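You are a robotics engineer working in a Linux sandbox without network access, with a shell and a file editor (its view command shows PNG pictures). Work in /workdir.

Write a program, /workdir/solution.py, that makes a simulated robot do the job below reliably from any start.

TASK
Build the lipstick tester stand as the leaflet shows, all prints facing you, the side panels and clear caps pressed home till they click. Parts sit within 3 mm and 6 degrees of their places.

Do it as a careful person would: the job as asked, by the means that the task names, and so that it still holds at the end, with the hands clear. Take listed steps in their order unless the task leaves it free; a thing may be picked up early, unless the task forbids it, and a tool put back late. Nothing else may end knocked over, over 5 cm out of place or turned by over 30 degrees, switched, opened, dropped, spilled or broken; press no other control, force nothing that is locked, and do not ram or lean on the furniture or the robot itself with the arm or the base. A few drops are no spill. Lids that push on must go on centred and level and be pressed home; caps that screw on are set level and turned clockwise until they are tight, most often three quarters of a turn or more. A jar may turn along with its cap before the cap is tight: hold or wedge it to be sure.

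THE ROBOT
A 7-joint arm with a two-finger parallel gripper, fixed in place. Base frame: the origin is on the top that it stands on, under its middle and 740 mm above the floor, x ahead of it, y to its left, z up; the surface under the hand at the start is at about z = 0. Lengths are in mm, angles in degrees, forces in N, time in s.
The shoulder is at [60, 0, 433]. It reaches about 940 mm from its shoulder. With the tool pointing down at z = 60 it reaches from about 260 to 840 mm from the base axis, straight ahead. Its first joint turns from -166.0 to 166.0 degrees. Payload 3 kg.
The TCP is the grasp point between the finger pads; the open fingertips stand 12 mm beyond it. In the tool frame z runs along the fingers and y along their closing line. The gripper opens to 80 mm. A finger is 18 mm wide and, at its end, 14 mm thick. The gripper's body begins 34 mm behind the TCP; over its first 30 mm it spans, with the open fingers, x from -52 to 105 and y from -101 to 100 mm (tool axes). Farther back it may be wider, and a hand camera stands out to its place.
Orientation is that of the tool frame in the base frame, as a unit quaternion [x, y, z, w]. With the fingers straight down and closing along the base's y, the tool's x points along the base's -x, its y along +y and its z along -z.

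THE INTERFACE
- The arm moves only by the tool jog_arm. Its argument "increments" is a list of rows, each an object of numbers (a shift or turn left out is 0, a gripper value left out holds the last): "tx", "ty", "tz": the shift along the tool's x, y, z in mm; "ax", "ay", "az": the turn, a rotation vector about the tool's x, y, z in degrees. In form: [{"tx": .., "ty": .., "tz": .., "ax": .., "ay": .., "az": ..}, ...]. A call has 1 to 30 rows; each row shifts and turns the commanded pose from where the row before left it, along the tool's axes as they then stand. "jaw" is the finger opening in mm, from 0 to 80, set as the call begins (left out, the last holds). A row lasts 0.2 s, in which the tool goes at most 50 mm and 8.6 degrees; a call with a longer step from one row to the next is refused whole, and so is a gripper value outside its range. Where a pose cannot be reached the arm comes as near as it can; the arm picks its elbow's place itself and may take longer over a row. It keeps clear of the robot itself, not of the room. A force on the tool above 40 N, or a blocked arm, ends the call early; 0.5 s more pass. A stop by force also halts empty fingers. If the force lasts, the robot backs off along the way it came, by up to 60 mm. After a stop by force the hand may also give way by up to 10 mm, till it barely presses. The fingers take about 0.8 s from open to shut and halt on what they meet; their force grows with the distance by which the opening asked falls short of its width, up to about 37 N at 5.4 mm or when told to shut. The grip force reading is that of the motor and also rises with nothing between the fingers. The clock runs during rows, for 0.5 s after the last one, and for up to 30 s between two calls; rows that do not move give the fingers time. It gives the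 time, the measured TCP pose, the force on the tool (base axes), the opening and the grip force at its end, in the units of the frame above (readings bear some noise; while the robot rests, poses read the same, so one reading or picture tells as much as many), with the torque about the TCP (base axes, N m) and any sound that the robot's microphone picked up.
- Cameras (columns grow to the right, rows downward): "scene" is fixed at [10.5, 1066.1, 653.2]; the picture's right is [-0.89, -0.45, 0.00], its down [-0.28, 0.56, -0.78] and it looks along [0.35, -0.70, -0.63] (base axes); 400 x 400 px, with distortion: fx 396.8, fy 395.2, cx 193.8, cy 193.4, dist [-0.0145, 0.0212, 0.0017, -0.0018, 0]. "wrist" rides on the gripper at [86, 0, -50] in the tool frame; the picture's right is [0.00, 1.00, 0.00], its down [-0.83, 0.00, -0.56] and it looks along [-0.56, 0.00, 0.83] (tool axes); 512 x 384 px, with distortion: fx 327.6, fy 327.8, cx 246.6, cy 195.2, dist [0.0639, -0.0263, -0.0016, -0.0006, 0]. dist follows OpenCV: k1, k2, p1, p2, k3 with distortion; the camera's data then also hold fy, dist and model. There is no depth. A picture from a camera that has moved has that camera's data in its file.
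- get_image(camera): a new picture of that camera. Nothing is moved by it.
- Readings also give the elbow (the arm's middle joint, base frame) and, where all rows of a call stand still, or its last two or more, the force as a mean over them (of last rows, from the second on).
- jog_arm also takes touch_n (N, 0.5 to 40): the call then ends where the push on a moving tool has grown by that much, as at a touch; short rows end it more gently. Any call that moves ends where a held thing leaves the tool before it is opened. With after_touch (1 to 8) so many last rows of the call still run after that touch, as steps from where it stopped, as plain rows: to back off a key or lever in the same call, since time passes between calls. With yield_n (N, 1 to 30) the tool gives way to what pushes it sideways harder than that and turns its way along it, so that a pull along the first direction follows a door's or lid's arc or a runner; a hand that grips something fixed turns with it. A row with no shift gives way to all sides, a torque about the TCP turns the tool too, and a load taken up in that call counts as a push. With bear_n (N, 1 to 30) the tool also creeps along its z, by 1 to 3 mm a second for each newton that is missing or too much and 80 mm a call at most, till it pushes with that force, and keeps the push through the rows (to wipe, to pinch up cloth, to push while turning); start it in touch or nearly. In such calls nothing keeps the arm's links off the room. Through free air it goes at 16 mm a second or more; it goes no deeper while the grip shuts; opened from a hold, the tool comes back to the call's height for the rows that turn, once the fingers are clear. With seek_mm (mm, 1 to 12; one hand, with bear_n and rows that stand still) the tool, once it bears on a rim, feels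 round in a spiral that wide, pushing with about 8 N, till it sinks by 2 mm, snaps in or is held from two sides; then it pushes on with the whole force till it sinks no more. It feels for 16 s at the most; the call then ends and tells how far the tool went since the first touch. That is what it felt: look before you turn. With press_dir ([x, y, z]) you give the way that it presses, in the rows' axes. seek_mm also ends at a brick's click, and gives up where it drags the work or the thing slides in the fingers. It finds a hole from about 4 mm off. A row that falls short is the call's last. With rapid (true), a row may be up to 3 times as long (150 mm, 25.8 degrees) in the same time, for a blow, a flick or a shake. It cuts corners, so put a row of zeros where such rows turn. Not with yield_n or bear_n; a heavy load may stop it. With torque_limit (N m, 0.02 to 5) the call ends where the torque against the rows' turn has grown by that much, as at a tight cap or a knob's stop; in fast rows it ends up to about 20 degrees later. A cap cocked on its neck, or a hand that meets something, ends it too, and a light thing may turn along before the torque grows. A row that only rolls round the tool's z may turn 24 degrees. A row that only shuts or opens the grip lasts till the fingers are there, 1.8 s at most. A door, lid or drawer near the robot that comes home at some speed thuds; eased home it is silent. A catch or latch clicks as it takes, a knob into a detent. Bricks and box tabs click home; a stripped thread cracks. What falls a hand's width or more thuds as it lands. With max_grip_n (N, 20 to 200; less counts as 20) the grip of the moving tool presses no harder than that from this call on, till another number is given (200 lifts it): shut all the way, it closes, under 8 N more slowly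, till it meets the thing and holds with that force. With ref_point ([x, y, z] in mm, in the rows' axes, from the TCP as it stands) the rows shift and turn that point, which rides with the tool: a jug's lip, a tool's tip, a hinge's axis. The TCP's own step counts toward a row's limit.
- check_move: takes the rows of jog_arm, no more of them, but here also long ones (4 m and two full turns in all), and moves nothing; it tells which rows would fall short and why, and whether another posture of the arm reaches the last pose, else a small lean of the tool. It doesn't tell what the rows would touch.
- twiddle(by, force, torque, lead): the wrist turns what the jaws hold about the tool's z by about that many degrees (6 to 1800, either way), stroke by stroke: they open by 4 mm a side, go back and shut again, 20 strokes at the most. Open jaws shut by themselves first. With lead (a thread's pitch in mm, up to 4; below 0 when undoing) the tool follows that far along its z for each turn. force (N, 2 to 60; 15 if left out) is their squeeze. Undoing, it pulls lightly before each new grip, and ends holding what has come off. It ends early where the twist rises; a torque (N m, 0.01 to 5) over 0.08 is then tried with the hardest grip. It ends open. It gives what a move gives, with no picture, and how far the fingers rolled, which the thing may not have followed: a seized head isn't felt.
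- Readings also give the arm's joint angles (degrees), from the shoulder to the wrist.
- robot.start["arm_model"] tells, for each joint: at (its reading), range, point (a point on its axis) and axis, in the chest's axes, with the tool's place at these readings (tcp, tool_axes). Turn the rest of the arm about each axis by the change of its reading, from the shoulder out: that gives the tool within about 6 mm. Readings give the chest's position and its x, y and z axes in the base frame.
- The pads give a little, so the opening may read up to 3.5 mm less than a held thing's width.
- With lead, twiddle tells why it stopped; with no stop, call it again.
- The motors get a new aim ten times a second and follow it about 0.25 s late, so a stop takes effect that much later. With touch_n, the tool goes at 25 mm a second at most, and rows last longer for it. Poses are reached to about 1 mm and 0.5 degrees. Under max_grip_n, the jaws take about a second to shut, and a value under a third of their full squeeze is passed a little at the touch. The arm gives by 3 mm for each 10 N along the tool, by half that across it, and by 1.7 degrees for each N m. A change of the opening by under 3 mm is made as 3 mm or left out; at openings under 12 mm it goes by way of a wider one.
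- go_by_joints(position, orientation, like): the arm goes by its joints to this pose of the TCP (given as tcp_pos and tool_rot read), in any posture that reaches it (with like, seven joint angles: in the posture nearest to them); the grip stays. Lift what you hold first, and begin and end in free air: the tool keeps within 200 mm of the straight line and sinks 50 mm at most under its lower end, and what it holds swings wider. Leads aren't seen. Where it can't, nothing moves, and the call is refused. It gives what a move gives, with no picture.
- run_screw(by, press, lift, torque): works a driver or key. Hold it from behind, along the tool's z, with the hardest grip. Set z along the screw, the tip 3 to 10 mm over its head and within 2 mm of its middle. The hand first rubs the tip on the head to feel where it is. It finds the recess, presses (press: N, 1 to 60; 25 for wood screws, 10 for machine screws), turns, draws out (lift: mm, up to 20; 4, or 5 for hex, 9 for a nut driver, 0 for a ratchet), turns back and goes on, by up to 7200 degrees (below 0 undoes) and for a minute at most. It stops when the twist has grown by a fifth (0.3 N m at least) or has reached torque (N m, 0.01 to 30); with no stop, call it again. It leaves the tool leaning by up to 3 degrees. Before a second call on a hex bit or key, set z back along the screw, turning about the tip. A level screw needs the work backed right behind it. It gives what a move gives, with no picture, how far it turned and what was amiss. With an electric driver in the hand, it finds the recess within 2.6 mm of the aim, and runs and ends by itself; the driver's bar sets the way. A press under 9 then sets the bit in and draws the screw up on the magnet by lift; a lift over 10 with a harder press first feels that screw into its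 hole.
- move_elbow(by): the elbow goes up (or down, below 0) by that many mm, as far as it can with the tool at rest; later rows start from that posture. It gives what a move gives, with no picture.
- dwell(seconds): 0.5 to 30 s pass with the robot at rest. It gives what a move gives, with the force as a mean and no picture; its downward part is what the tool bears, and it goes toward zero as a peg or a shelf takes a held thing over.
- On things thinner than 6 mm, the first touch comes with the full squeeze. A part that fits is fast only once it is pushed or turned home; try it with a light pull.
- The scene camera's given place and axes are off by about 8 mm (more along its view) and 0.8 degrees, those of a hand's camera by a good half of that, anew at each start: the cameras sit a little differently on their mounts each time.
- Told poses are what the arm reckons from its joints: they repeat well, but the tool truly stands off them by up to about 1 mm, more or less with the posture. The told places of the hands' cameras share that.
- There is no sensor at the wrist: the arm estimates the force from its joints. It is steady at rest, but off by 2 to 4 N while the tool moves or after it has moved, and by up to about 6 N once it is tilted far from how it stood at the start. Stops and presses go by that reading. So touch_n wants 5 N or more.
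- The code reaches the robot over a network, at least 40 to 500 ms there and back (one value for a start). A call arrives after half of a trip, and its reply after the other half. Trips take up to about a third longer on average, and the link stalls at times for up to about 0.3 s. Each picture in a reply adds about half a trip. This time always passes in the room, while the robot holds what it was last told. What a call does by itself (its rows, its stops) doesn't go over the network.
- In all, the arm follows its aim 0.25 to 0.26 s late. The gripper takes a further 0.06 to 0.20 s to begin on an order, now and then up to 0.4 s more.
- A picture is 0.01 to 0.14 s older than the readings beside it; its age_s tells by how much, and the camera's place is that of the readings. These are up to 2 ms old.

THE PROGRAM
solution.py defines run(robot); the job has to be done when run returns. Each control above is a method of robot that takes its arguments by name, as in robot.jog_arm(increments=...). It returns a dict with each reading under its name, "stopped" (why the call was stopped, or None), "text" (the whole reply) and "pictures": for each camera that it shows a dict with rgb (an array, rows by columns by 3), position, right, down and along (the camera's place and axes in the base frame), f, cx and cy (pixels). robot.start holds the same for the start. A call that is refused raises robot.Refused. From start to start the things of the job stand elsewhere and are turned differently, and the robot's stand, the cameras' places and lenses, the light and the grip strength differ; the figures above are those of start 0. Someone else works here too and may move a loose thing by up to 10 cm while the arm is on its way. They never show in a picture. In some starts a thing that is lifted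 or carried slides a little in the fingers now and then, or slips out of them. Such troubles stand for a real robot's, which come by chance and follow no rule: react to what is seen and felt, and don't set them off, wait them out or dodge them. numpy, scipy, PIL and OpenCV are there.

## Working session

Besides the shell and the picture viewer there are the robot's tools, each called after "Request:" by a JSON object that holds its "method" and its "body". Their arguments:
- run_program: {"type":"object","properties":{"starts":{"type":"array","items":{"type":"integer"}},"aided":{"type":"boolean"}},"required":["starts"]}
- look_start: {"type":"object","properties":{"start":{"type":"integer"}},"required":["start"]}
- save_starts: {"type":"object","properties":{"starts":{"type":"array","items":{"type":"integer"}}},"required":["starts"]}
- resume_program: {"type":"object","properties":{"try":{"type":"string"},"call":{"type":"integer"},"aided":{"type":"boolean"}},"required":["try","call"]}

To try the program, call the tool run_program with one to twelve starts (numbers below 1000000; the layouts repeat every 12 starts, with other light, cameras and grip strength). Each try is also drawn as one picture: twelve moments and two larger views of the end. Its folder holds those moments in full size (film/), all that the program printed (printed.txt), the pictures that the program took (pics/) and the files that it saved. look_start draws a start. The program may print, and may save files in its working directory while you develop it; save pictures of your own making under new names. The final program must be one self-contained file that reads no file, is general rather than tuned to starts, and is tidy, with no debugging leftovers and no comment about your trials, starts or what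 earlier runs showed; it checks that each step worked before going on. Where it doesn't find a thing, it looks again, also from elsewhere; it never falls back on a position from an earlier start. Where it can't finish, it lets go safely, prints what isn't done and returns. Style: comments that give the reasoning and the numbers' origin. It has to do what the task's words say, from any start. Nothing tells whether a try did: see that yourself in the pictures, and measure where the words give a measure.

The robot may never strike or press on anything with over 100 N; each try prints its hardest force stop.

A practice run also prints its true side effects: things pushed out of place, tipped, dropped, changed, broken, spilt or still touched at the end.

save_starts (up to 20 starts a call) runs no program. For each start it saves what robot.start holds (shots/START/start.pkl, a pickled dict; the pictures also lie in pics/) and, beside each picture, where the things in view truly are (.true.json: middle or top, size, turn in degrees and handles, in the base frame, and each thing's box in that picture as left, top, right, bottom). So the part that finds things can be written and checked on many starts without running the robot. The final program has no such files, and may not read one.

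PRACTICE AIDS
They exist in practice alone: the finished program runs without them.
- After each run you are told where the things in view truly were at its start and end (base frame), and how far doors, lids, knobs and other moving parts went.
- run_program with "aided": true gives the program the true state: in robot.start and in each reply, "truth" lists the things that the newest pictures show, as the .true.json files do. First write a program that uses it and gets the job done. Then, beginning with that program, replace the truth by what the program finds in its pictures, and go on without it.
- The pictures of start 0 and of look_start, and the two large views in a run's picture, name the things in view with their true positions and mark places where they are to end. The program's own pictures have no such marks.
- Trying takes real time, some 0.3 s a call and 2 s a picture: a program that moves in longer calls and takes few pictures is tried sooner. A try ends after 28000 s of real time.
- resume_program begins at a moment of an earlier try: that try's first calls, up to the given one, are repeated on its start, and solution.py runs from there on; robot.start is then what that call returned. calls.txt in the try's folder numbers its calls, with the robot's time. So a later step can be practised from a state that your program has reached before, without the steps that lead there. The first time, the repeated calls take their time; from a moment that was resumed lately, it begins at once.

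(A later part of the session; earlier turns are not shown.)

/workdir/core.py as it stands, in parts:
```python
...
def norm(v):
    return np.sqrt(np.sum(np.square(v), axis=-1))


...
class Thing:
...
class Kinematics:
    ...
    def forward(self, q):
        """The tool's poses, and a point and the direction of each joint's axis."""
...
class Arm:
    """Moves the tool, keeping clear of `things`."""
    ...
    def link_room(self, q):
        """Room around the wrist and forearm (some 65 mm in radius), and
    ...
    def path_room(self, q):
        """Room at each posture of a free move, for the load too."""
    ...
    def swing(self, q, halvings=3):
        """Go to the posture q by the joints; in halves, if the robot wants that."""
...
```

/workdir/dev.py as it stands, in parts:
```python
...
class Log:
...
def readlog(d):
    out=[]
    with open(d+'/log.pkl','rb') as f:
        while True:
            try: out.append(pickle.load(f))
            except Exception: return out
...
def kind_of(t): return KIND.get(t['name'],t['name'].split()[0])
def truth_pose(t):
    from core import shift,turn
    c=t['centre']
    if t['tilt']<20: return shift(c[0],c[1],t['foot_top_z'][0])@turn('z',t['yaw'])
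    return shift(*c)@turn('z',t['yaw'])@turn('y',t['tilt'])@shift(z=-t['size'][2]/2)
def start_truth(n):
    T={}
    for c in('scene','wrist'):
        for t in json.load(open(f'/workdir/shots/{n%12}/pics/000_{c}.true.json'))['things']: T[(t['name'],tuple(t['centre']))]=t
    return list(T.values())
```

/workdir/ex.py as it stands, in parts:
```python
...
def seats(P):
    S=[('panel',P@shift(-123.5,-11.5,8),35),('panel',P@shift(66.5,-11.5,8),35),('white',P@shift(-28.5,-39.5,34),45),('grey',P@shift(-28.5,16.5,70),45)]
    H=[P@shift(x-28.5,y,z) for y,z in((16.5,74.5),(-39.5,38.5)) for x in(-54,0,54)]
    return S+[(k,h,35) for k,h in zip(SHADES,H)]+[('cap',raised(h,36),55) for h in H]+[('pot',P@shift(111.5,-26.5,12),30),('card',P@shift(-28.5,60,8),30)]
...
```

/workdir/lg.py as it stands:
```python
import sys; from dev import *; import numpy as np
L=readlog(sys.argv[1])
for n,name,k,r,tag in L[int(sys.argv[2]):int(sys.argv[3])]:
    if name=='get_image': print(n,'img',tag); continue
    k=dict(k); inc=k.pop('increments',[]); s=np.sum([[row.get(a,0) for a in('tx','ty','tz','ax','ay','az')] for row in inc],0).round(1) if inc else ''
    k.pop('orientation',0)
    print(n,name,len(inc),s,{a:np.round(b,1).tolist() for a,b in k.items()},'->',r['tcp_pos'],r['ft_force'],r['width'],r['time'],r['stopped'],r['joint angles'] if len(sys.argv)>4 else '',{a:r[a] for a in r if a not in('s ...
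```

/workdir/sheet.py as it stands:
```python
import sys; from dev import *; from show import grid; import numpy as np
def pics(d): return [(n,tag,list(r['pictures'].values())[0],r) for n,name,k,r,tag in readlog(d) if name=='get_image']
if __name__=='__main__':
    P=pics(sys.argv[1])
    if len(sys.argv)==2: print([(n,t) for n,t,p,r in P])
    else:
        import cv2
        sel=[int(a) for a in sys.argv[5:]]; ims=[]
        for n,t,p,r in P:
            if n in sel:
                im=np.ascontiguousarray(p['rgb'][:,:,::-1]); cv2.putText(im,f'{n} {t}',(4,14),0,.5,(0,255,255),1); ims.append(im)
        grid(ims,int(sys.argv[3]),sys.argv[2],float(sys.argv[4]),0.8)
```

```bash
cd /workdir; python lg.py runs/017_start16 205 225 q | cut -c1-260; echo; python lg.py runs/017_start13 258 266 q | cut -c1-260; echo; python lg.py runs/017_start15 34 44 q | cut -c1-300; python sheet.py runs/017_start16 | cut -c1-1500;  python sheet.py runs/017_start15
```

```text
205 img after ruby
206 jog_arm 2 [-0.  0.  0.  0.  0.  0.] {'jaw': 28.0} -> [600.9, 143.4, 141.0] [-1.8, 1.3, 0.0] 28.0 333.1 None [16.2, 32.3, 1.3, 120.3, -38.6, 34.5, -55.0] {}
207 jog_arm 1 [  7.1   1.  -18.4   0.    0.    0. ] {} -> [600.0, 142.9, 160.7] [-0.2, 2.3, -0.2] 28.0 335.4 None [15.6, 29.5, 2.1, 121.4, -37.5, 36.0, -56.4] {}
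208 go_by_joints 0  {'position': [865.4, 151.1, 91.2], 'like': [12.8, 72.1, -0.0, 60.6, -66.5, 31.6, 98.9]} -> [865.4, 150.8, 90.7] [-1.3, 1.6, 0.8] 28.0 339.8 None [14.3, 72.2, -2.5, 60.6, -63.6, 30.7, 98.1] {}
209 jog_arm 1 [-0.2  0.3 -0.5 -0.1  0.  -0. ] {} -> [865.7, 151.9, 92.0] [-0.6, 1.7, 0.5] 28.0 340.7 None [14.3, 72.2, -2.5, 60.5, -63.5, 30.8, 98.0] {}
210 img pre coral
211 jog_arm 2 [ 0. -0. 55.  0.  0.  0.] {} -> [897.0, 131.6, 51.8] [-0.3, 1.0, -2.1] 28.0 342.2 None [11.1, 92.3, 1.5, 31.0, -55.9, 36.0, 83.4] {}
212 jog_arm 2 [ 0. -0.  0.  0.  0.  0.] {'jaw': 0.0, 'max_grip_n': 200} -> [897.2, 132.0, 51.9] [-0.2, 1.0, -0.8] 15.0 343.7 None [11.2, 92.2, 1.4, 31.1, -56.0, 35.9, 83.7] {}
213 jog_arm 1 [-17.   -0.  -18.3   0.    0.    0. ] {} -> [897.4, 131.9, 75.9] [-0.4, 0.7, -2.3] 15.0 344.7 None [11.1, 83.9, 0.5, 42.1, -58.1, 34.0, 87.2] {}
214 img lift coral
215 jog_arm 1 [-13.4   0.7 -14.7   0.1  -0.   -0.1] {} -> [897.2, 132.5, 96.1] [0.0, 1.2, 0.0] 15.0 347.7 None [11.3, 79.4, 0.1, 47.4, -58.6, 33.5, 88.2] {}
216 go_by_joints 0  {'position': [481.8, 280.7, 101.0], 'like': [32.9, 49.2, -0.0, 95.3, 2.0, 78.4, -178.3]} -> [481.4, 280.9, 101.4] [1.3, 0.2, 2.3] 15.0 355.5 None [29.7, 49.1, 3.6, 95.5, -0.6, 78.3, -176.4] {'the forearm leant on something, up to 29 N': '',
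217 jog_arm 1 [14.   0.4 14.8  0.  -0.1 -0.1] {} -> [482.8, 280.7, 81.0] [1.3, 0.1, 3.2] 15.0 356.4 None [29.5, 51.9, 3.7, 93.9, -0.9, 77.1, -176.4] {}
218 img hover coral
219 jog_arm 1 [8.2 0.  8.8 0.  0.  0. ] {} -> [482.0, 280.2, 68.6] [0.3, -0.6, 2.3] 15.0 357.6 None [30.7, 53.4, 2.5, 93.2, 0.0, 76.4, -177.1] {}
220 jog_arm 11 [14.3  0.  15.4  0.   0.   0. ] {'touch_n': 5} -> [482.3, 280.5, 52.2] [0.9, 0.2, 3.6] 15.0 360.5 stopped in row 11: the force on the tool changed by as much as was asked; the commanded pose now lies on the row's line, as far along as the tool g
221 jog_arm 2 [ 0. -0.  0.  0.  0.  0.] {'jaw': 28.0} -> [482.3, 280.5, 52.1] [1.0, 0.0, 2.9] 28.0 361.7 None [30.5, 55.8, 2.7, 91.7, -0.3, 75.6, -177.0] {}
222 jog_arm 2 [  0.1   0.  -54.9   0.    0.    0. ] {} -> [515.0, 298.7, 92.9] [0.4, 1.0, 1.2] 28.0 362.8 None [30.0, 56.0, 3.3, 83.4, -0.7, 83.6, -176.7] {}
223 img after coral
224 go_by_joints 0  {'position': [495.9, 277.2, 142.3], 'like': [32.5, 26.5, -0.0, 132.6, -0.0, 20.8, -149.0]} -> [495.3, 277.3, 141.9] [-0.7, 0.1, -1.2] 28.0 366.1 None [34.5, 26.5, -1.7, 132.7, 1.6, 20.8, -150.0] {}

258 jog_arm 7 [-109.2 -165.3   38.4   -0.9   10.1  -11.1] {} -> [565.0, 249.0, 117.2] [-2.0, -0.1, 0.0] 27.9 436.4 None [27.2, 34.9, -0.9, 121.8, 0.7, 23.6, -120.7] {}
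259 img look cap
260 jog_arm 2 [0. 0. 0. 0. 0. 0.] {'jaw': 33.0} -> [565.0, 248.7, 117.3] [-1.9, -0.2, 0.0] 33.0 438.3 None [27.0, 34.9, -0.7, 121.9, 0.8, 23.4, -120.9] {}
261 go_by_joints 0  {'position': [580.8, 290.6, 55.7], 'like': [32.0, 73.8, -0.0, 55.4, -7.8, 95.3, -8.6]} -> [580.4, 291.2, 55.2] [-2.4, -0.1, -1.3] 33.0 442.6 None [32.0, 73.9, -0.1, 55.3, -7.5, 95.3, -8.7] {}
262 jog_arm 1 [ 0.4 -0.7 -0.3  0.3  0.   0. ] {} -> [581.3, 290.6, 56.4] [-0.9, 0.0, -0.2] 33.0 443.5 None [32.1, 73.5, -0.2, 55.7, -7.7, 95.0, -8.5] {}
263 img pre cap
264 jog_arm 2 [-0. -0. 55.  0.  0.  0.] {} -> [554.0, 265.0, 19.2] [1.2, 1.9, 5.3] 33.0 444.8 None [31.3, 69.5, -0.2, 69.9, -8.2, 84.2, -7.7] {}
265 jog_arm 1 [-0.4  0.4  2.9 -0.2  0.8 -0.2] {} -> [554.0, 264.8, 19.2] [-1.8, -0.6, 8.5] 33.0 445.7 None [31.3, 69.6, -0.2, 69.9, -8.2, 84.2, -7.8] {}

34 jog_arm 2 [0. 0. 0. 0. 0. 0.] {'jaw': 18.0} -> [120.9, -263.9, 194.6] [-0.7, -0.5, 1.6] 18.5 52.9 None [-51.2, -1.7, -7.6, 166.3, 121.8, -3.5, 70.1] {}
35 go_by_joints 0  {'position': [119.0, -257.4, 127.6], 'like': [-41.8, 18.2, -20.2, 156.2, 150.3, 2.4, -119.8]} -> [119.1, -257.4, 127.5] [1.5, 0.0, 2.1] 18.5 59.1 None [-36.8, 18.6, -23.3, 157.2, 145.6, 3.4, -113.0] {}
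36 jog_arm 1 [-0.1 -0.1 -0.1  0.  -0.   0.1] {} -> [119.1, -257.4, 127.5] [1.6, 0.0, 2.3] 18.5 59.9 None [-36.8, 18.6, -23.3, 157.2, 145.6, 3.4, -113.0] {}
37 img pre panel
38 jog_arm 2 [ 0.  0. 55.  0.  0.  0.] {} -> [118.5, -267.2, 74.0] [1.8, 0.2, 3.7] 18.5 61.1 None [-36.9, 31.7, -22.8, 152.0, 148.6, 11.6, -113.3] {}
39 jog_arm 2 [ 0.  0. -0.  0.  0.  0.] {'jaw': 0.0, 'max_grip_n': 200} -> [118.5, -267.0, 73.9] [1.8, 0.1, 3.3] 5.5 62.6 None [-36.8, 31.7, -22.8, 152.0, 148.6, 11.7, -113.4] {}
40 jog_arm 1 [ -4.3   0.  -24.6   0.    0.    0. ] {} -> [118.3, -266.4, 98.3] [-1.0, 0.8, -0.3] 5.5 63.4 None [-36.8, 26.0, -23.3, 154.2, 146.0, 8.1, -112.3] {}
41 img lift panel
42 go_by_joints 0  {'position': [252.4, -306.0, 141.7], 'like': [-12.7, 23.0, -25.3, 149.6, 111.7, -0.1, -51.5]} -> [183.7, -293.1, 120.1] [0.7, 1.7, 1.5] 0.0 70.1 the held thing left the tool; the commanded pose is now the measured one [-24.9, 24.2, -23.2, 151.3, 127.1, 2.9, -78.5] {}
43 img lost panel
[(2, 'cal'), (5, 'cal'), (8, 'cal'), (11, 'cal'), (14, 'cal'), (17, 'survey'), (20, 'survey'), (23, 'survey'), (26, 'survey'), (29, 'survey'), (32, 'survey'), (35, 'look panel'), (40, 'pre panel'), (44, 'lift panel'), (48, 'hover panel'), (57, 'after panel'), (60, 'look panel'), (64, 'pre panel'), (68, 'lift panel'), (72, 'hover panel'), (81, 'after panel'), (84, 'look white'), (88, 'pre white'), (92, 'lift white'), (96, 'hover white'), (101, 'after white'), (104, 'look grey'), (108, 'pre grey'), (112, 'lift grey'), (116, 'hover grey'), (121, 'after grey'), (124, 'look violet'), (128, 'pre violet'), (132, 'lift violet'), (136, 'hover violet'), (141, 'after violet'), (145, 'look cocoa'), (149, 'pre cocoa'), (153, 'lift cocoa'), (156, 'hover cocoa'), (161, 'after cocoa'), (165, 'look sand'), (169, 'pre sand'),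 (173, 'lift sand'), (177, 'hover sand'), (184, 'after sand'), (188, 'look ruby'), (192, 'pre ruby'), (197, 'lift ruby'), (200, 'hover ruby'), (205, 'after ruby'), (210, 'pre coral'), (214, 'lift coral'), (218, 'hover coral'), (223, 'after coral'), (226, 'look coral'), (230, 'pre coral'), (234, 'lift coral'), (237, 'hover coral'), (242, 'after coral'), (246, 'look peony'), (249, 'pre peony'), (253, 'lift peony'), (256, 'hover peony'), (263, 'after peony'), (267, 'look cap'), (271, 'pre cap'), (275, 'lift cap'), (278, 'hover cap'), (283, 'after cap'), (285, 'look cap'), (289, 'pre cap'), (296, 'look cap'), (300, 'pre cap'), (304, 'lift cap'), (307, 'hover cap'), (312, 'afte
[(3, 'cal'), (5, 'cal'), (8, 'cal'), (11, 'cal'), (14, 'cal'), (17, 'survey'), (20, 'survey'), (23, 'survey'), (26, 'survey'), (28, 'survey'), (33, 'look panel'), (37, 'pre panel'), (41, 'lift panel'), (43, 'lost panel'), (48, 'look panel')]
```

```bash
cd /workdir && cat > t4.py <<'E'
from core import *; from dev import *; from ex import seats
np.set_printoptions(suppress=True,linewidth=220,precision=0)
L=readlog('runs/017_start16')
class R: pass
r=R(); r.start=L[0][3]; arm=Arm(r); print(L[216][3]['text'][-420:])
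P=truth_pose([t for t in start_truth(4) if kind_of(t)=='plinth'][0])
arm.things+=[Thing('plinth',P)]+[Thing(k,s) for k,s,_ in seats(P)[:8]]
a,b=np.array(L[215][3]['joint angles']),np.array(L[216][3]['joint angles'])
q=np.linspace(a,b,13); T,J,_=arm.kin.forward(q); arm.width=15
print(np.c_[T[:,:3,3],T[:,:3,2]*100,J[:,5],J[:,6],arm.path_room(q),arm.link_room(q)])
for n in range(len(L)):
    if L[n][1]=='go_by_joints':
        p=[l for l in L[:n] if 'joint angles' in l[3]][-1][3]; c=L[n][3]
        if n<120: print(n,np.abs(np.array(p['joint angles'])-c['joint angles']),round(norm(np.array(p['tcp_pos'])-c['tcp_pos'])),round(c['time']-L[n-1][3].get('time',np.nan),1))
E
python t4.py; sed -n 214,217p runs/017_start16/calls.txt; grep -l "leant" runs/017*/calls.txt; python - <<'E'
from dev import *
for s in(13,14,15,16):
    for l in readlog(f'runs/017_start{s}'):
        k=[a for a in l[3] if a not in('stopped','text','time','tcp_pos','tool_rot','ft_force','torque','width','finger_force','joint angles','elbow','chest position','chest axes','pictures','truth',"joints allow a turn about the tool's z of",'mean force','heard','the tool went since the first touch','taken','arm_model')]
        if k: print(s,l[0],l[1],{a:l[3][a] for a in k})
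E
```

```text
time: 355.5
tcp_pos: [481.4, 280.9, 101.4]
tool_rot: [0.899, 0.24, -0.353, 0.095]
ft_force: [1.3, 0.2, 2.3]
torque: [0.0, -0.14, -0.14]
width: 15.0
finger_force: 29.3
joint angles: [29.7, 49.1, 3.6, 95.5, -0.6, 78.3, -176.4]
elbow: [312.1, 150.0, 577.7]
the forearm leant on something, up to 29 N
chest position: [0.2, -0.1, 433.0]
chest axes: [[1.0, 0.0001, 0.0], [-0.0001, 1.0, 0.0], [0.0, 0.0, 1.0]]
heard: thud
[[897. 132.  96.  58. -36. -73. 730. 134. 246. 840. 169. 169.  30.  32.]
 [879. 144.  90.  50. -38. -78. 722. 153. 251. 828. 182. 168.  30.  32.]
 [856. 157.  84.  42. -39. -82. 713. 171. 257. 814. 196. 166.  30.  32.]
 [830. 169.  78.  33. -40. -86. 702. 189. 262. 798. 209. 164.  30.  32.]
 [801. 183.  74.  23. -40. -89. 690. 207. 268. 778. 223. 162.  30.  32.]
 [769. 196.  70.  13. -40. -91. 677. 223. 273. 756. 236. 161.  30.  32.]
 [734. 209.  68.   2. -40. -92. 662. 239. 279. 731. 249. 160.  30.  32.]
 [696. 223.  68.  -8. -40. -91. 646. 255. 285. 704. 262. 159.  30.  32.]
 [656. 235.  70. -19. -39. -90. 629. 269. 290. 675. 274. 160.  30.  32.]
 [614. 248.  74. -30. -38. -88. 611. 282. 296. 644. 285. 162.  30.  32.]
 [571. 260.  81. -40. -37. -84. 592. 294. 302. 611. 296. 165.  30.  32.]
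 [527. 270.  90. -50. -35. -79. 572. 305. 307. 577. 306. 169.  30.  32.]
 [482. 280. 102. -59. -34. -73. 551. 314. 313. 541. 314. 175.  30.  32.]]
3 [ 4.  8.  2. 15. 11. 19. 33.] 37 nan
6 [ 3.  0.  3.  2. 26.  4. 36.] 15 nan
9 [ 8.  7.  2. 15. 20. 30. 44.] 14 nan
12 [  1.   1.   1.   2. 103.   2. 156.] 10 nan
15 [22. 44.  2. 20. 53. 44. 57.] 291 nan
18 [38. 15.  0.  8.  4. 18. 14.] 184 nan
21 [17. 29.  0. 20.  0. 19.  1.] 190 nan
24 [ 4. 41.  0. 53.  1. 12.  0.] 248 nan
27 [19. 28.  2. 47.  0. 18.  2.] 260 nan
30 [16. 29.  1. 47.  1.  8.  1.] 233 nan
33 [ 20.  31.   4.  70.   0.  64. 132.] 313 nan
38 [ 24.  39.   2.   3.  68.  53. 113.] 195 3.5
46 [32. 15. 19. 43. 84. 39. 94.] 350 3.8
58 [ 41.  54.   3.  50.  17.   9. 230.] 458 nan
62 [  0.   3.   1.   3.   5.  16. 170.] 24 7.4
70 [26. 10.  2. 26.  3. 14. 23.] 245 2.3
82 [32. 18.  2. 15. 15.  8. 31.] 241 nan
86 [  5.  22.   2.   3.  16.  32. 187.] 115 6.6
94 [ 13.   7.   0.  13.  20.  20. 151.] 193 4.4
102 [ 22.  25.   2.  28.   0.   3. 102.] 237 nan
106 [11. 21.  6.  0.  8. 22. 45.] 120 2.2
114 [ 33.  14.   0.  38.   6.  24. 144.] 337 4.3
214 344.9 s get_image
215 347.7 s jog_arm
216 355.5 s go_by_joints
217 356.4 s jog_arm
13 47 jog_arm {'stopped in row 13': "the force on the tool changed by as much as was asked; the commanded pose now lies on the row's line, as far along as the tool got"}
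13 76 jog_arm {'stopped in row 9': "the force on the tool changed by as much as was asked; the commanded pose now lies on the row's line, as far along as the tool got"}
13 105 jog_arm {'stopped in row 9': "the force on the tool changed by as much as was asked; the commanded pose now lies on the row's line, as far along as the tool got"}
13 107 jog_arm {'stopped in row 3': 'it sank and bears again, or is held from two sides; the commanded pose is now the measured one'}
13 125 jog_arm {'stopped in row 10': "the force on the tool changed by as much as was asked; the commanded pose now lies on the row's line, as far along as the tool got"}
13 127 jog_arm {'stopped in row 3': 'it sank and bears again, or is held from two sides; the commanded pose is now the measured one'}
13 146 jog_arm {'stopped in row 13': "the force on the tool changed by as much as was asked; the commanded pose now lies on the row's line, as far along as the tool got"}
13 166 jog_arm {'stopped in row 13': "the force on the tool changed by as much as was asked; the commanded pose now lies on the row's line, as far along as the tool got"}
13 187 jog_arm {'stopped in row 11': "the force on the tool changed by as much as was asked; the commanded pose now lies on the row's line, as far along as the tool got"}
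13 206 jog_arm {'stopped in row 9': "the force on the tool changed by as much as was asked; the commanded pose now lies on the row's line, as far along as the tool got"}
13 229 jog_arm {'stopped in row 13': "the force on the tool changed by as much as was asked; the commanded pose now lies on the row's line, as far along as the tool got"}
13 252 jog_arm {'stopped in row 8': "the force on the tool changed by as much as was asked; the commanded pose now lies on the row's line, as far along as the tool got"}
13 484 jog_arm {'stopped in row 24': "the force on the tool changed by as much as was asked; the commanded pose now lies on the row's line, as far along as the tool got"}
13 504 jog_arm {'stopped in row 9': "the force on the tool changed by as much as was asked; the commanded pose now lies on the row's line, as far along as the tool got"}
13 527 jog_arm {'stopped in row 6': "the force on the tool changed by as much as was asked; the commanded pose now lies on the row's line, as far along as the tool got"}
14 48 jog_arm {'stopped in row 8': "the force on the tool changed by as much as was asked; the commanded pose now lies on the row's line, as far along as the tool got"}
14 83 jog_arm {'stopped in row 9': "the force on the tool changed by as much as was asked; the commanded pose now lies on the row's line, as far along as the tool got"}
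14 105 jog_arm {'stopped in row 18': "the force on the tool changed by as much as was asked; the commanded pose now lies on the row's line, as far along as the tool got"}
14 125 jog_arm {'stopped in row 10': "the force on the tool changed by as much as was asked; the commanded pose now lies on the row's line, as far along as the tool got"}
14 147 jog_arm {'stopped in row 13': "the force on the tool changed by as much as was asked; the commanded pose now lies on the row's line, as far along as the tool got"}
14 166 jog_arm {'stopped in row 13': "the force on the tool changed by as much as was asked; the commanded pose now lies on the row's line, as far along as the tool got"}
14 186 jog_arm {'stopped in row 13': "the force on the tool changed by as much as was asked; the commanded pose now lies on the row's line, as far along as the tool got"}
14 205 jog_arm {'stopped in row 8': "the force on the tool changed by as much as was asked; the commanded pose now lies on the row's line, as far along as the tool got"}
14 226 jog_arm {'stopped in row 8': "the force on the tool changed by as much as was asked; the commanded pose now lies on the row's line, as far along as the tool got"}
14 249 jog_arm {'stopped in row 11': "the force on the tool changed by as much as was asked; the commanded pose now lies on the row's line, as far along as the tool got"}
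14 268 jog_arm {'stopped in row 23': "the force on the tool changed by as much as was asked; the commanded pose now lies on the row's line, as far along as the tool got"}
14 270 jog_arm {'out of reach, approached as far as the arm can': 'row 2 (row 2: the arm is stretched; short by 11.0 mm and 0.0 degrees)'}
14 271 jog_arm {'out of reach, approached as far as the arm can': 'row 1 (row 1: the arm is stretched; short by 11.0 mm and 0.0 degrees)'}
14 288 jog_arm {'stopped in row 17': "the force on the tool changed by as much as was asked; the commanded pose now lies on the row's line, as far along as the tool got"}
14 309 jog_arm {'stopped in row 23': "the force on the tool changed by as much as was asked; the commanded pose now lies on the row's line, as far along as the tool got"}
14 330 jog_arm {'stopped in row 22': "the force on the tool changed by as much as was asked; the commanded pose now lies on the row's line, as far along as the tool got"}
14 370 jog_arm {'stopped in row 11': "the force on the tool changed by as much as was asked; the commanded pose now lies on the row's line, as far along as the tool got"}
16 50 jog_arm {'stopped in row 9': "the force on the tool changed by as much as was asked; the commanded pose now lies on the row's line, as far along as the tool got"}
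16 52 jog_arm {'stopped in row 3': 'it sank and bears again, or is held from two sides; the commanded pose is now the measured one'}
16 74 jog_arm {'stopped in row 9': "the force on the tool changed by as much as was asked; the commanded pose now lies on the row's line, as far along as the tool got"}
16 76 jog_arm {'stopped in row 3': 'it sank and bears again, or is held from two sides; the commanded pose is now the measured one'}
16 98 jog_arm {'stopped in row 18': "the force on the tool changed by as much as was asked; the commanded pose now lies on the row's line, as far along as the tool got"}
16 118 jog_arm {'stopped in row 18': "the force on the tool changed by as much as was asked; the commanded pose now lies on the row's line, as far along as the tool got"}
16 138 jog_arm {'stopped in row 13': "the force on the tool changed by as much as was asked; the commanded pose now lies on the row's line, as far along as the tool got"}
16 158 jog_arm {'stopped in row 13': "the force on the tool changed by as much as was asked; the commanded pose now lies on the row's line, as far along as the tool got"}
16 179 jog_arm {'stopped in row 7': "the force on the tool changed by as much as was asked; the commanded pose now lies on the row's line, as far along as the tool got"}
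16 202 jog_arm {'stopped in row 13': "the force on the tool changed by as much as was asked; the commanded pose now lies on the row's line, as far along as the tool got"}
16 216 go_by_joints {'the forearm leant on something, up to 29 N': ''}
16 220 jog_arm {'stopped in row 11': "the force on the tool changed by as much as was asked; the commanded pose now lies on the row's line, as far along as the tool got"}
16 239 jog_arm {'stopped in row 14': "the force on the tool changed by as much as was asked; the commanded pose now lies on the row's line, as far along as the tool got"}
16 258 jog_arm {'stopped in row 8': "the force on the tool changed by as much as was asked; the commanded pose now lies on the row's line, as far along as the tool got"}
16 280 jog_arm {'stopped in row 10': "the force on the tool changed by as much as was asked; the commanded pose now lies on the row's line, as far along as the tool got"}
16 329 jog_arm {'stopped in row 11': "the force on the tool changed by as much as was asked; the commanded pose now lies on the row's line, as far along as the tool got"}
16 361 jog_arm {'stopped in row 11': "the force on the tool changed by as much as was asked; the commanded pose now lies on the row's line, as far along as the tool got"}
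16 381 jog_arm {'stopped in row 7': "the force on the tool changed by as much as was asked; the commanded pose now lies on the row's line, as far along as the tool got"}
16 383 jog_arm {'stopped in row 3': 'it sank and bears again, or is held from two sides; the commanded pose is now the measured one'}
```

```bash
cd /workdir && cat > solution.py <<'E'
import sys
sys.path.insert(0,'/workdir')
from dev import *
def run(robot):
    k=readlog('/workdir/runs/017_start16')[216][2]
    print(robot.start['joint angles'],robot.start['time'])
    r=robot.go_by_joints(**k); print(r['text'])
E
ls runs/017_start16/film
```

```text
00_0s.png
01_24s.png
02_57s.png
03_81s.png
04_117s.png
05_148s.png
06_199s.png
07_254s.png
08_315s.png
09_399s.png
10_523s.png
11_623s.png
```

Request:
{"method": "resume_program", "body": {"try": "017_start16", "call": 215}}

```text
start 16: the program ran to its end; ended at 356 s after 1 calls; force stops 0; side effects: lip stick coral is still touched; picture: runs/018_start16/film.png
truly, at the start (base frame, mm): lipstick stand plinth middle [578.0, 38.0, 10.0], turned -134.0 degrees; white tier bar middle [427.0, 191.0, 9.0], turned 50.0 degrees; ruby tester lipstick middle [776.0, 395.0, 38.0], turned 45.0 degrees; coral tester lipstick middle [904.0, 127.0, 38.0], turned -152.0 degrees; peony tester lipstick middle [835.0, 325.0, 38.0], turned -70.0 degrees; grey tier bar middle [319.0, 219.0, 9.0], turned 50.0 degrees; violet tester lipstick middle [387.0, 38.0, 38.0], turned 37.0 degrees; cocoa tester lipstick middle [525.0, 436.0, 38.0], turned -82.0 degrees; sand tester lipstick middle [436.0, 325.0, 38.0], turned 1.0 degrees; header card middle [437.0, -203.0, 104.0], turned -137.0 degrees; applicator pot middle [256.0, 36.0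, 27.0], turned -1.0 degrees; stepped side panel middle [394.0, -97.0, 58.0], turned -137.0 degrees; stepped side panel middle [335.0, -152.0, 58.0], turned -137.0 degrees; clear lipstick cap middle [582.0, 463.0, 11.0], turned -26.0 degrees; clear lipstick cap middle [653.0, 447.0, 11.0], turned -137.0 degrees; clear lipstick cap middle [530.0, 201.0, 11.0], turned -143.0 degrees
truly, at the end (base frame, mm): lipstick stand plinth middle [564.0, 42.0, 10.0], turned -129.0 degrees; white tier bar middle [551.0, 90.0, 43.0], turned -129.0 degrees; coral tester lipstick middle [474.0, 277.0, 87.0], turned 90.0 degrees; peony tester lipstick middle [835.0, 325.0, 38.0], turned -70.0 degrees; grey tier bar middle [594.0, 54.0, 79.0], turned -129.0 degrees; header card middle [437.0, -203.0, 104.0], turned -137.0 degrees; applicator pot middle [256.0, 36.0, 27.0], turned -1.0 degrees; stepped side panel middle [632.0, 146.0, 50.0], turned -129.0 degrees; clear lipstick cap middle [582.0, 463.0, 11.0], turned -26.0 degrees; clear lipstick cap middle [653.0, 447.0, 11.0], turned -137.0 degrees; clear lipstick cap middle [530.0, 201.0, 11.0], turned -143.0 degrees; clear lipstick cap middle [481.0, 386.0, 11.0], turned 2.0 degrees; clear lipstick cap middle [555.0, 353.0, 11.0], turned -175.0 degrees; clear lipstick cap middle [854.0, 109.0, 11.0], turned -48.0 degrees; lipstick rack middle [702.0, 288.0, 8.0], turned -137.0 degrees; third pusher paddle middle [846.0, 464.0, 27.0], slid to -0.0 (shut 0.0, open 104.0)
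truly, parts that move: third pusher paddle slides from 0 (shut) to 104 (open) mm: -0 at the start, -0 to -0 on the way, -0 at the end
[11.3, 79.4, 0.1, 47.4, -58.6, 33.5, 88.2] 347.7
time: 355.6
tcp_pos: [481.7, 280.7, 101.2]
tool_rot: [0.899, 0.24, -0.353, 0.096]
ft_force: [1.1, 0.5, 2.3]
torque: [-0.01, -0.06, -0.08]
width: 15.0
finger_force: 28.6
joint angles: [30.6, 49.1, 2.7, 95.5, -0.1, 78.2, -176.8]
elbow: [309.9, 152.0, 577.9]
the forearm leant on something, up to 30 N
chest position: [0.2, -0.1, 433.0]
chest axes: [[1.0, 0.0001, 0.0], [-0.0001, 1.0, 0.0], [0.0, 0.0, 1.0]]
```

View /workdir/runs/018_start16/film.png

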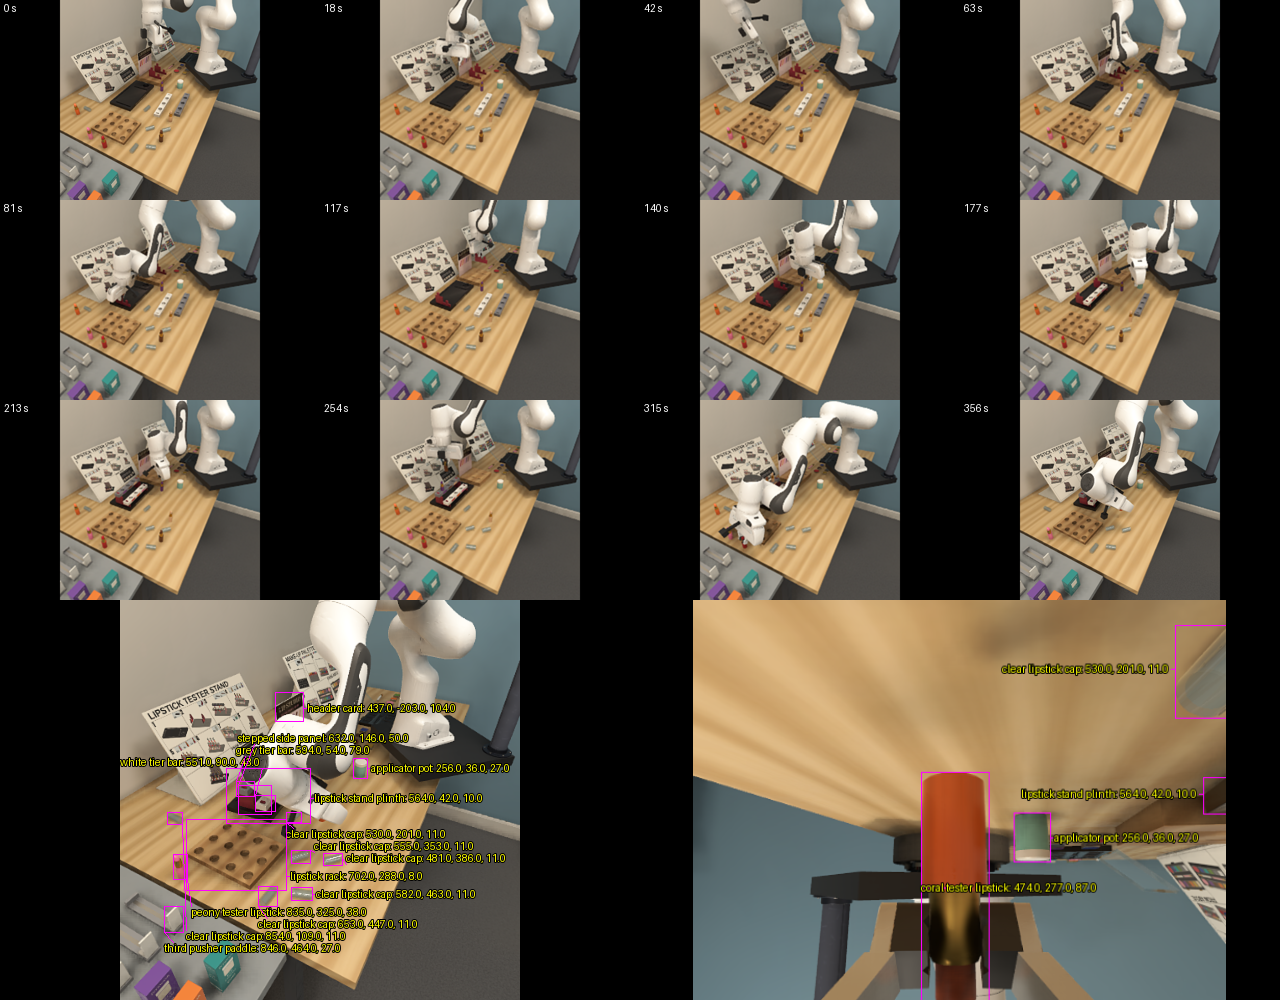

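```bash
cd /workdir && cat > solution.py <<'E'
import sys
sys.path.insert(0,'/workdir')
from dev import *
from core import *
def run(robot):
    L=readlog('/workdir/runs/017_start16'); k=L[216][2]
    arm=Arm(Log(robot)); a=arm.q; b=np.array(k['like'])
    for q in np.linspace(a,b,7)[1:]:
        arm.swing(q); print(arm.reply['time'],arm.q,arm.reply['tcp_pos'],[x for x in arm.reply if 'lean' in x])
E
```

```text
(no output)
```

Request:
{"method": "resume_program", "body": {"try": "017_start16", "call": 215}}

```text
start 16: the program ran to its end; ended at 359 s after 6 calls; force stops 0; side effects: lip stick coral is still touched; picture: runs/019_start16/film.png
truly, at the start (base frame, mm): lipstick stand plinth middle [578.0, 38.0, 10.0], turned -134.0 degrees; white tier bar middle [427.0, 191.0, 9.0], turned 50.0 degrees; ruby tester lipstick middle [776.0, 395.0, 38.0], turned 45.0 degrees; coral tester lipstick middle [904.0, 127.0, 38.0], turned -152.0 degrees; peony tester lipstick middle [835.0, 325.0, 38.0], turned -70.0 degrees; grey tier bar middle [319.0, 219.0, 9.0], turned 50.0 degrees; violet tester lipstick middle [387.0, 38.0, 38.0], turned 37.0 degrees; cocoa tester lipstick middle [525.0, 436.0, 38.0], turned -82.0 degrees; sand tester lipstick middle [436.0, 325.0, 38.0], turned 1.0 degrees; header card middle [437.0, -203.0, 104.0], turned -137.0 degrees; applicator pot middle [256.0, 36.0, 27.0], turned -1.0 degrees; stepped side panel middle [394.0, -97.0, 58.0], turned -137.0 degrees; stepped side panel middle [335.0, -152.0, 58.0], turned -137.0 degrees; clear lipstick cap middle [582.0, 463.0, 11.0], turned -26.0 degrees; clear lipstick cap middle [653.0, 447.0, 11.0], turned -137.0 degrees; clear lipstick cap middle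 [530.0, 201.0, 11.0], turned -143.0 degrees
truly, at the end (base frame, mm): lipstick stand plinth middle [577.0, 39.0, 10.0], turned -134.0 degrees; white tier bar middle [568.0, 87.0, 43.0], turned -134.0 degrees; coral tester lipstick middle [474.0, 278.0, 87.0], turned 90.0 degrees; peony tester lipstick middle [835.0, 325.0, 38.0], turned -70.0 degrees; grey tier bar middle [609.0, 49.0, 79.0], turned -134.0 degrees; header card middle [437.0, -203.0, 104.0], turned -137.0 degrees; applicator pot middle [256.0, 36.0, 27.0], turned -1.0 degrees; stepped side panel middle [655.0, 136.0, 50.0], turned -134.0 degrees; clear lipstick cap middle [582.0, 463.0, 11.0], turned -26.0 degrees; clear lipstick cap middle [653.0, 447.0, 11.0], turned -137.0 degrees; clear lipstick cap middle [530.0, 201.0, 11.0], turned -143.0 degrees; clear lipstick cap middle [481.0, 386.0, 11.0], turned 2.0 degrees; clear lipstick cap middle [555.0, 353.0, 11.0], turned -175.0 degrees; clear lipstick cap middle [854.0, 109.0, 11.0], turned -48.0 degrees; lipstick rack middle [712.0, 289.0, 8.0], turned -135.0 degrees; third pusher paddle middle [846.0, 464.0, 27.0], slid to -0.0 (shut 0.0, open 104.0)
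truly, parts that move: third pusher paddle slides from 0 (shut) to 104 (open) mm: -0 at the start, -0 to -0 on the way, -0 at the end
349.7 [ 14.9  74.3   0.1  55.5 -48.6  40.8  43.8] [855.8, 159.5, 84.3] []
351.6 [ 18.5  69.5   0.1  63.1 -38.2  48.8  -0.9] [800.5, 185.0, 74.2] []
353.6 [ 22.2  64.4  -0.1  71.1 -28.2  56.2 -45. ] [732.9, 211.0, 68.7] []
355.4 [ 25.   59.2   1.   79.5 -19.3  63.5 -88.9] [655.0, 236.7, 69.8] []
357.4 [ 2.950e+01  5.410e+01 -1.000e-01  8.740e+01 -8.000e+00  7.080e+01
 -1.338e+02] [570.2, 260.2, 80.9] []
359.2 [  30.3   49.1    2.9   95.5    0.    78.3 -176.9] [481.7, 280.8, 101.3] []
```

```bash
cd /workdir
python sheet.py runs/017_start15 v/a.png 3 1 41 43 48
```

```text
(no output)
```

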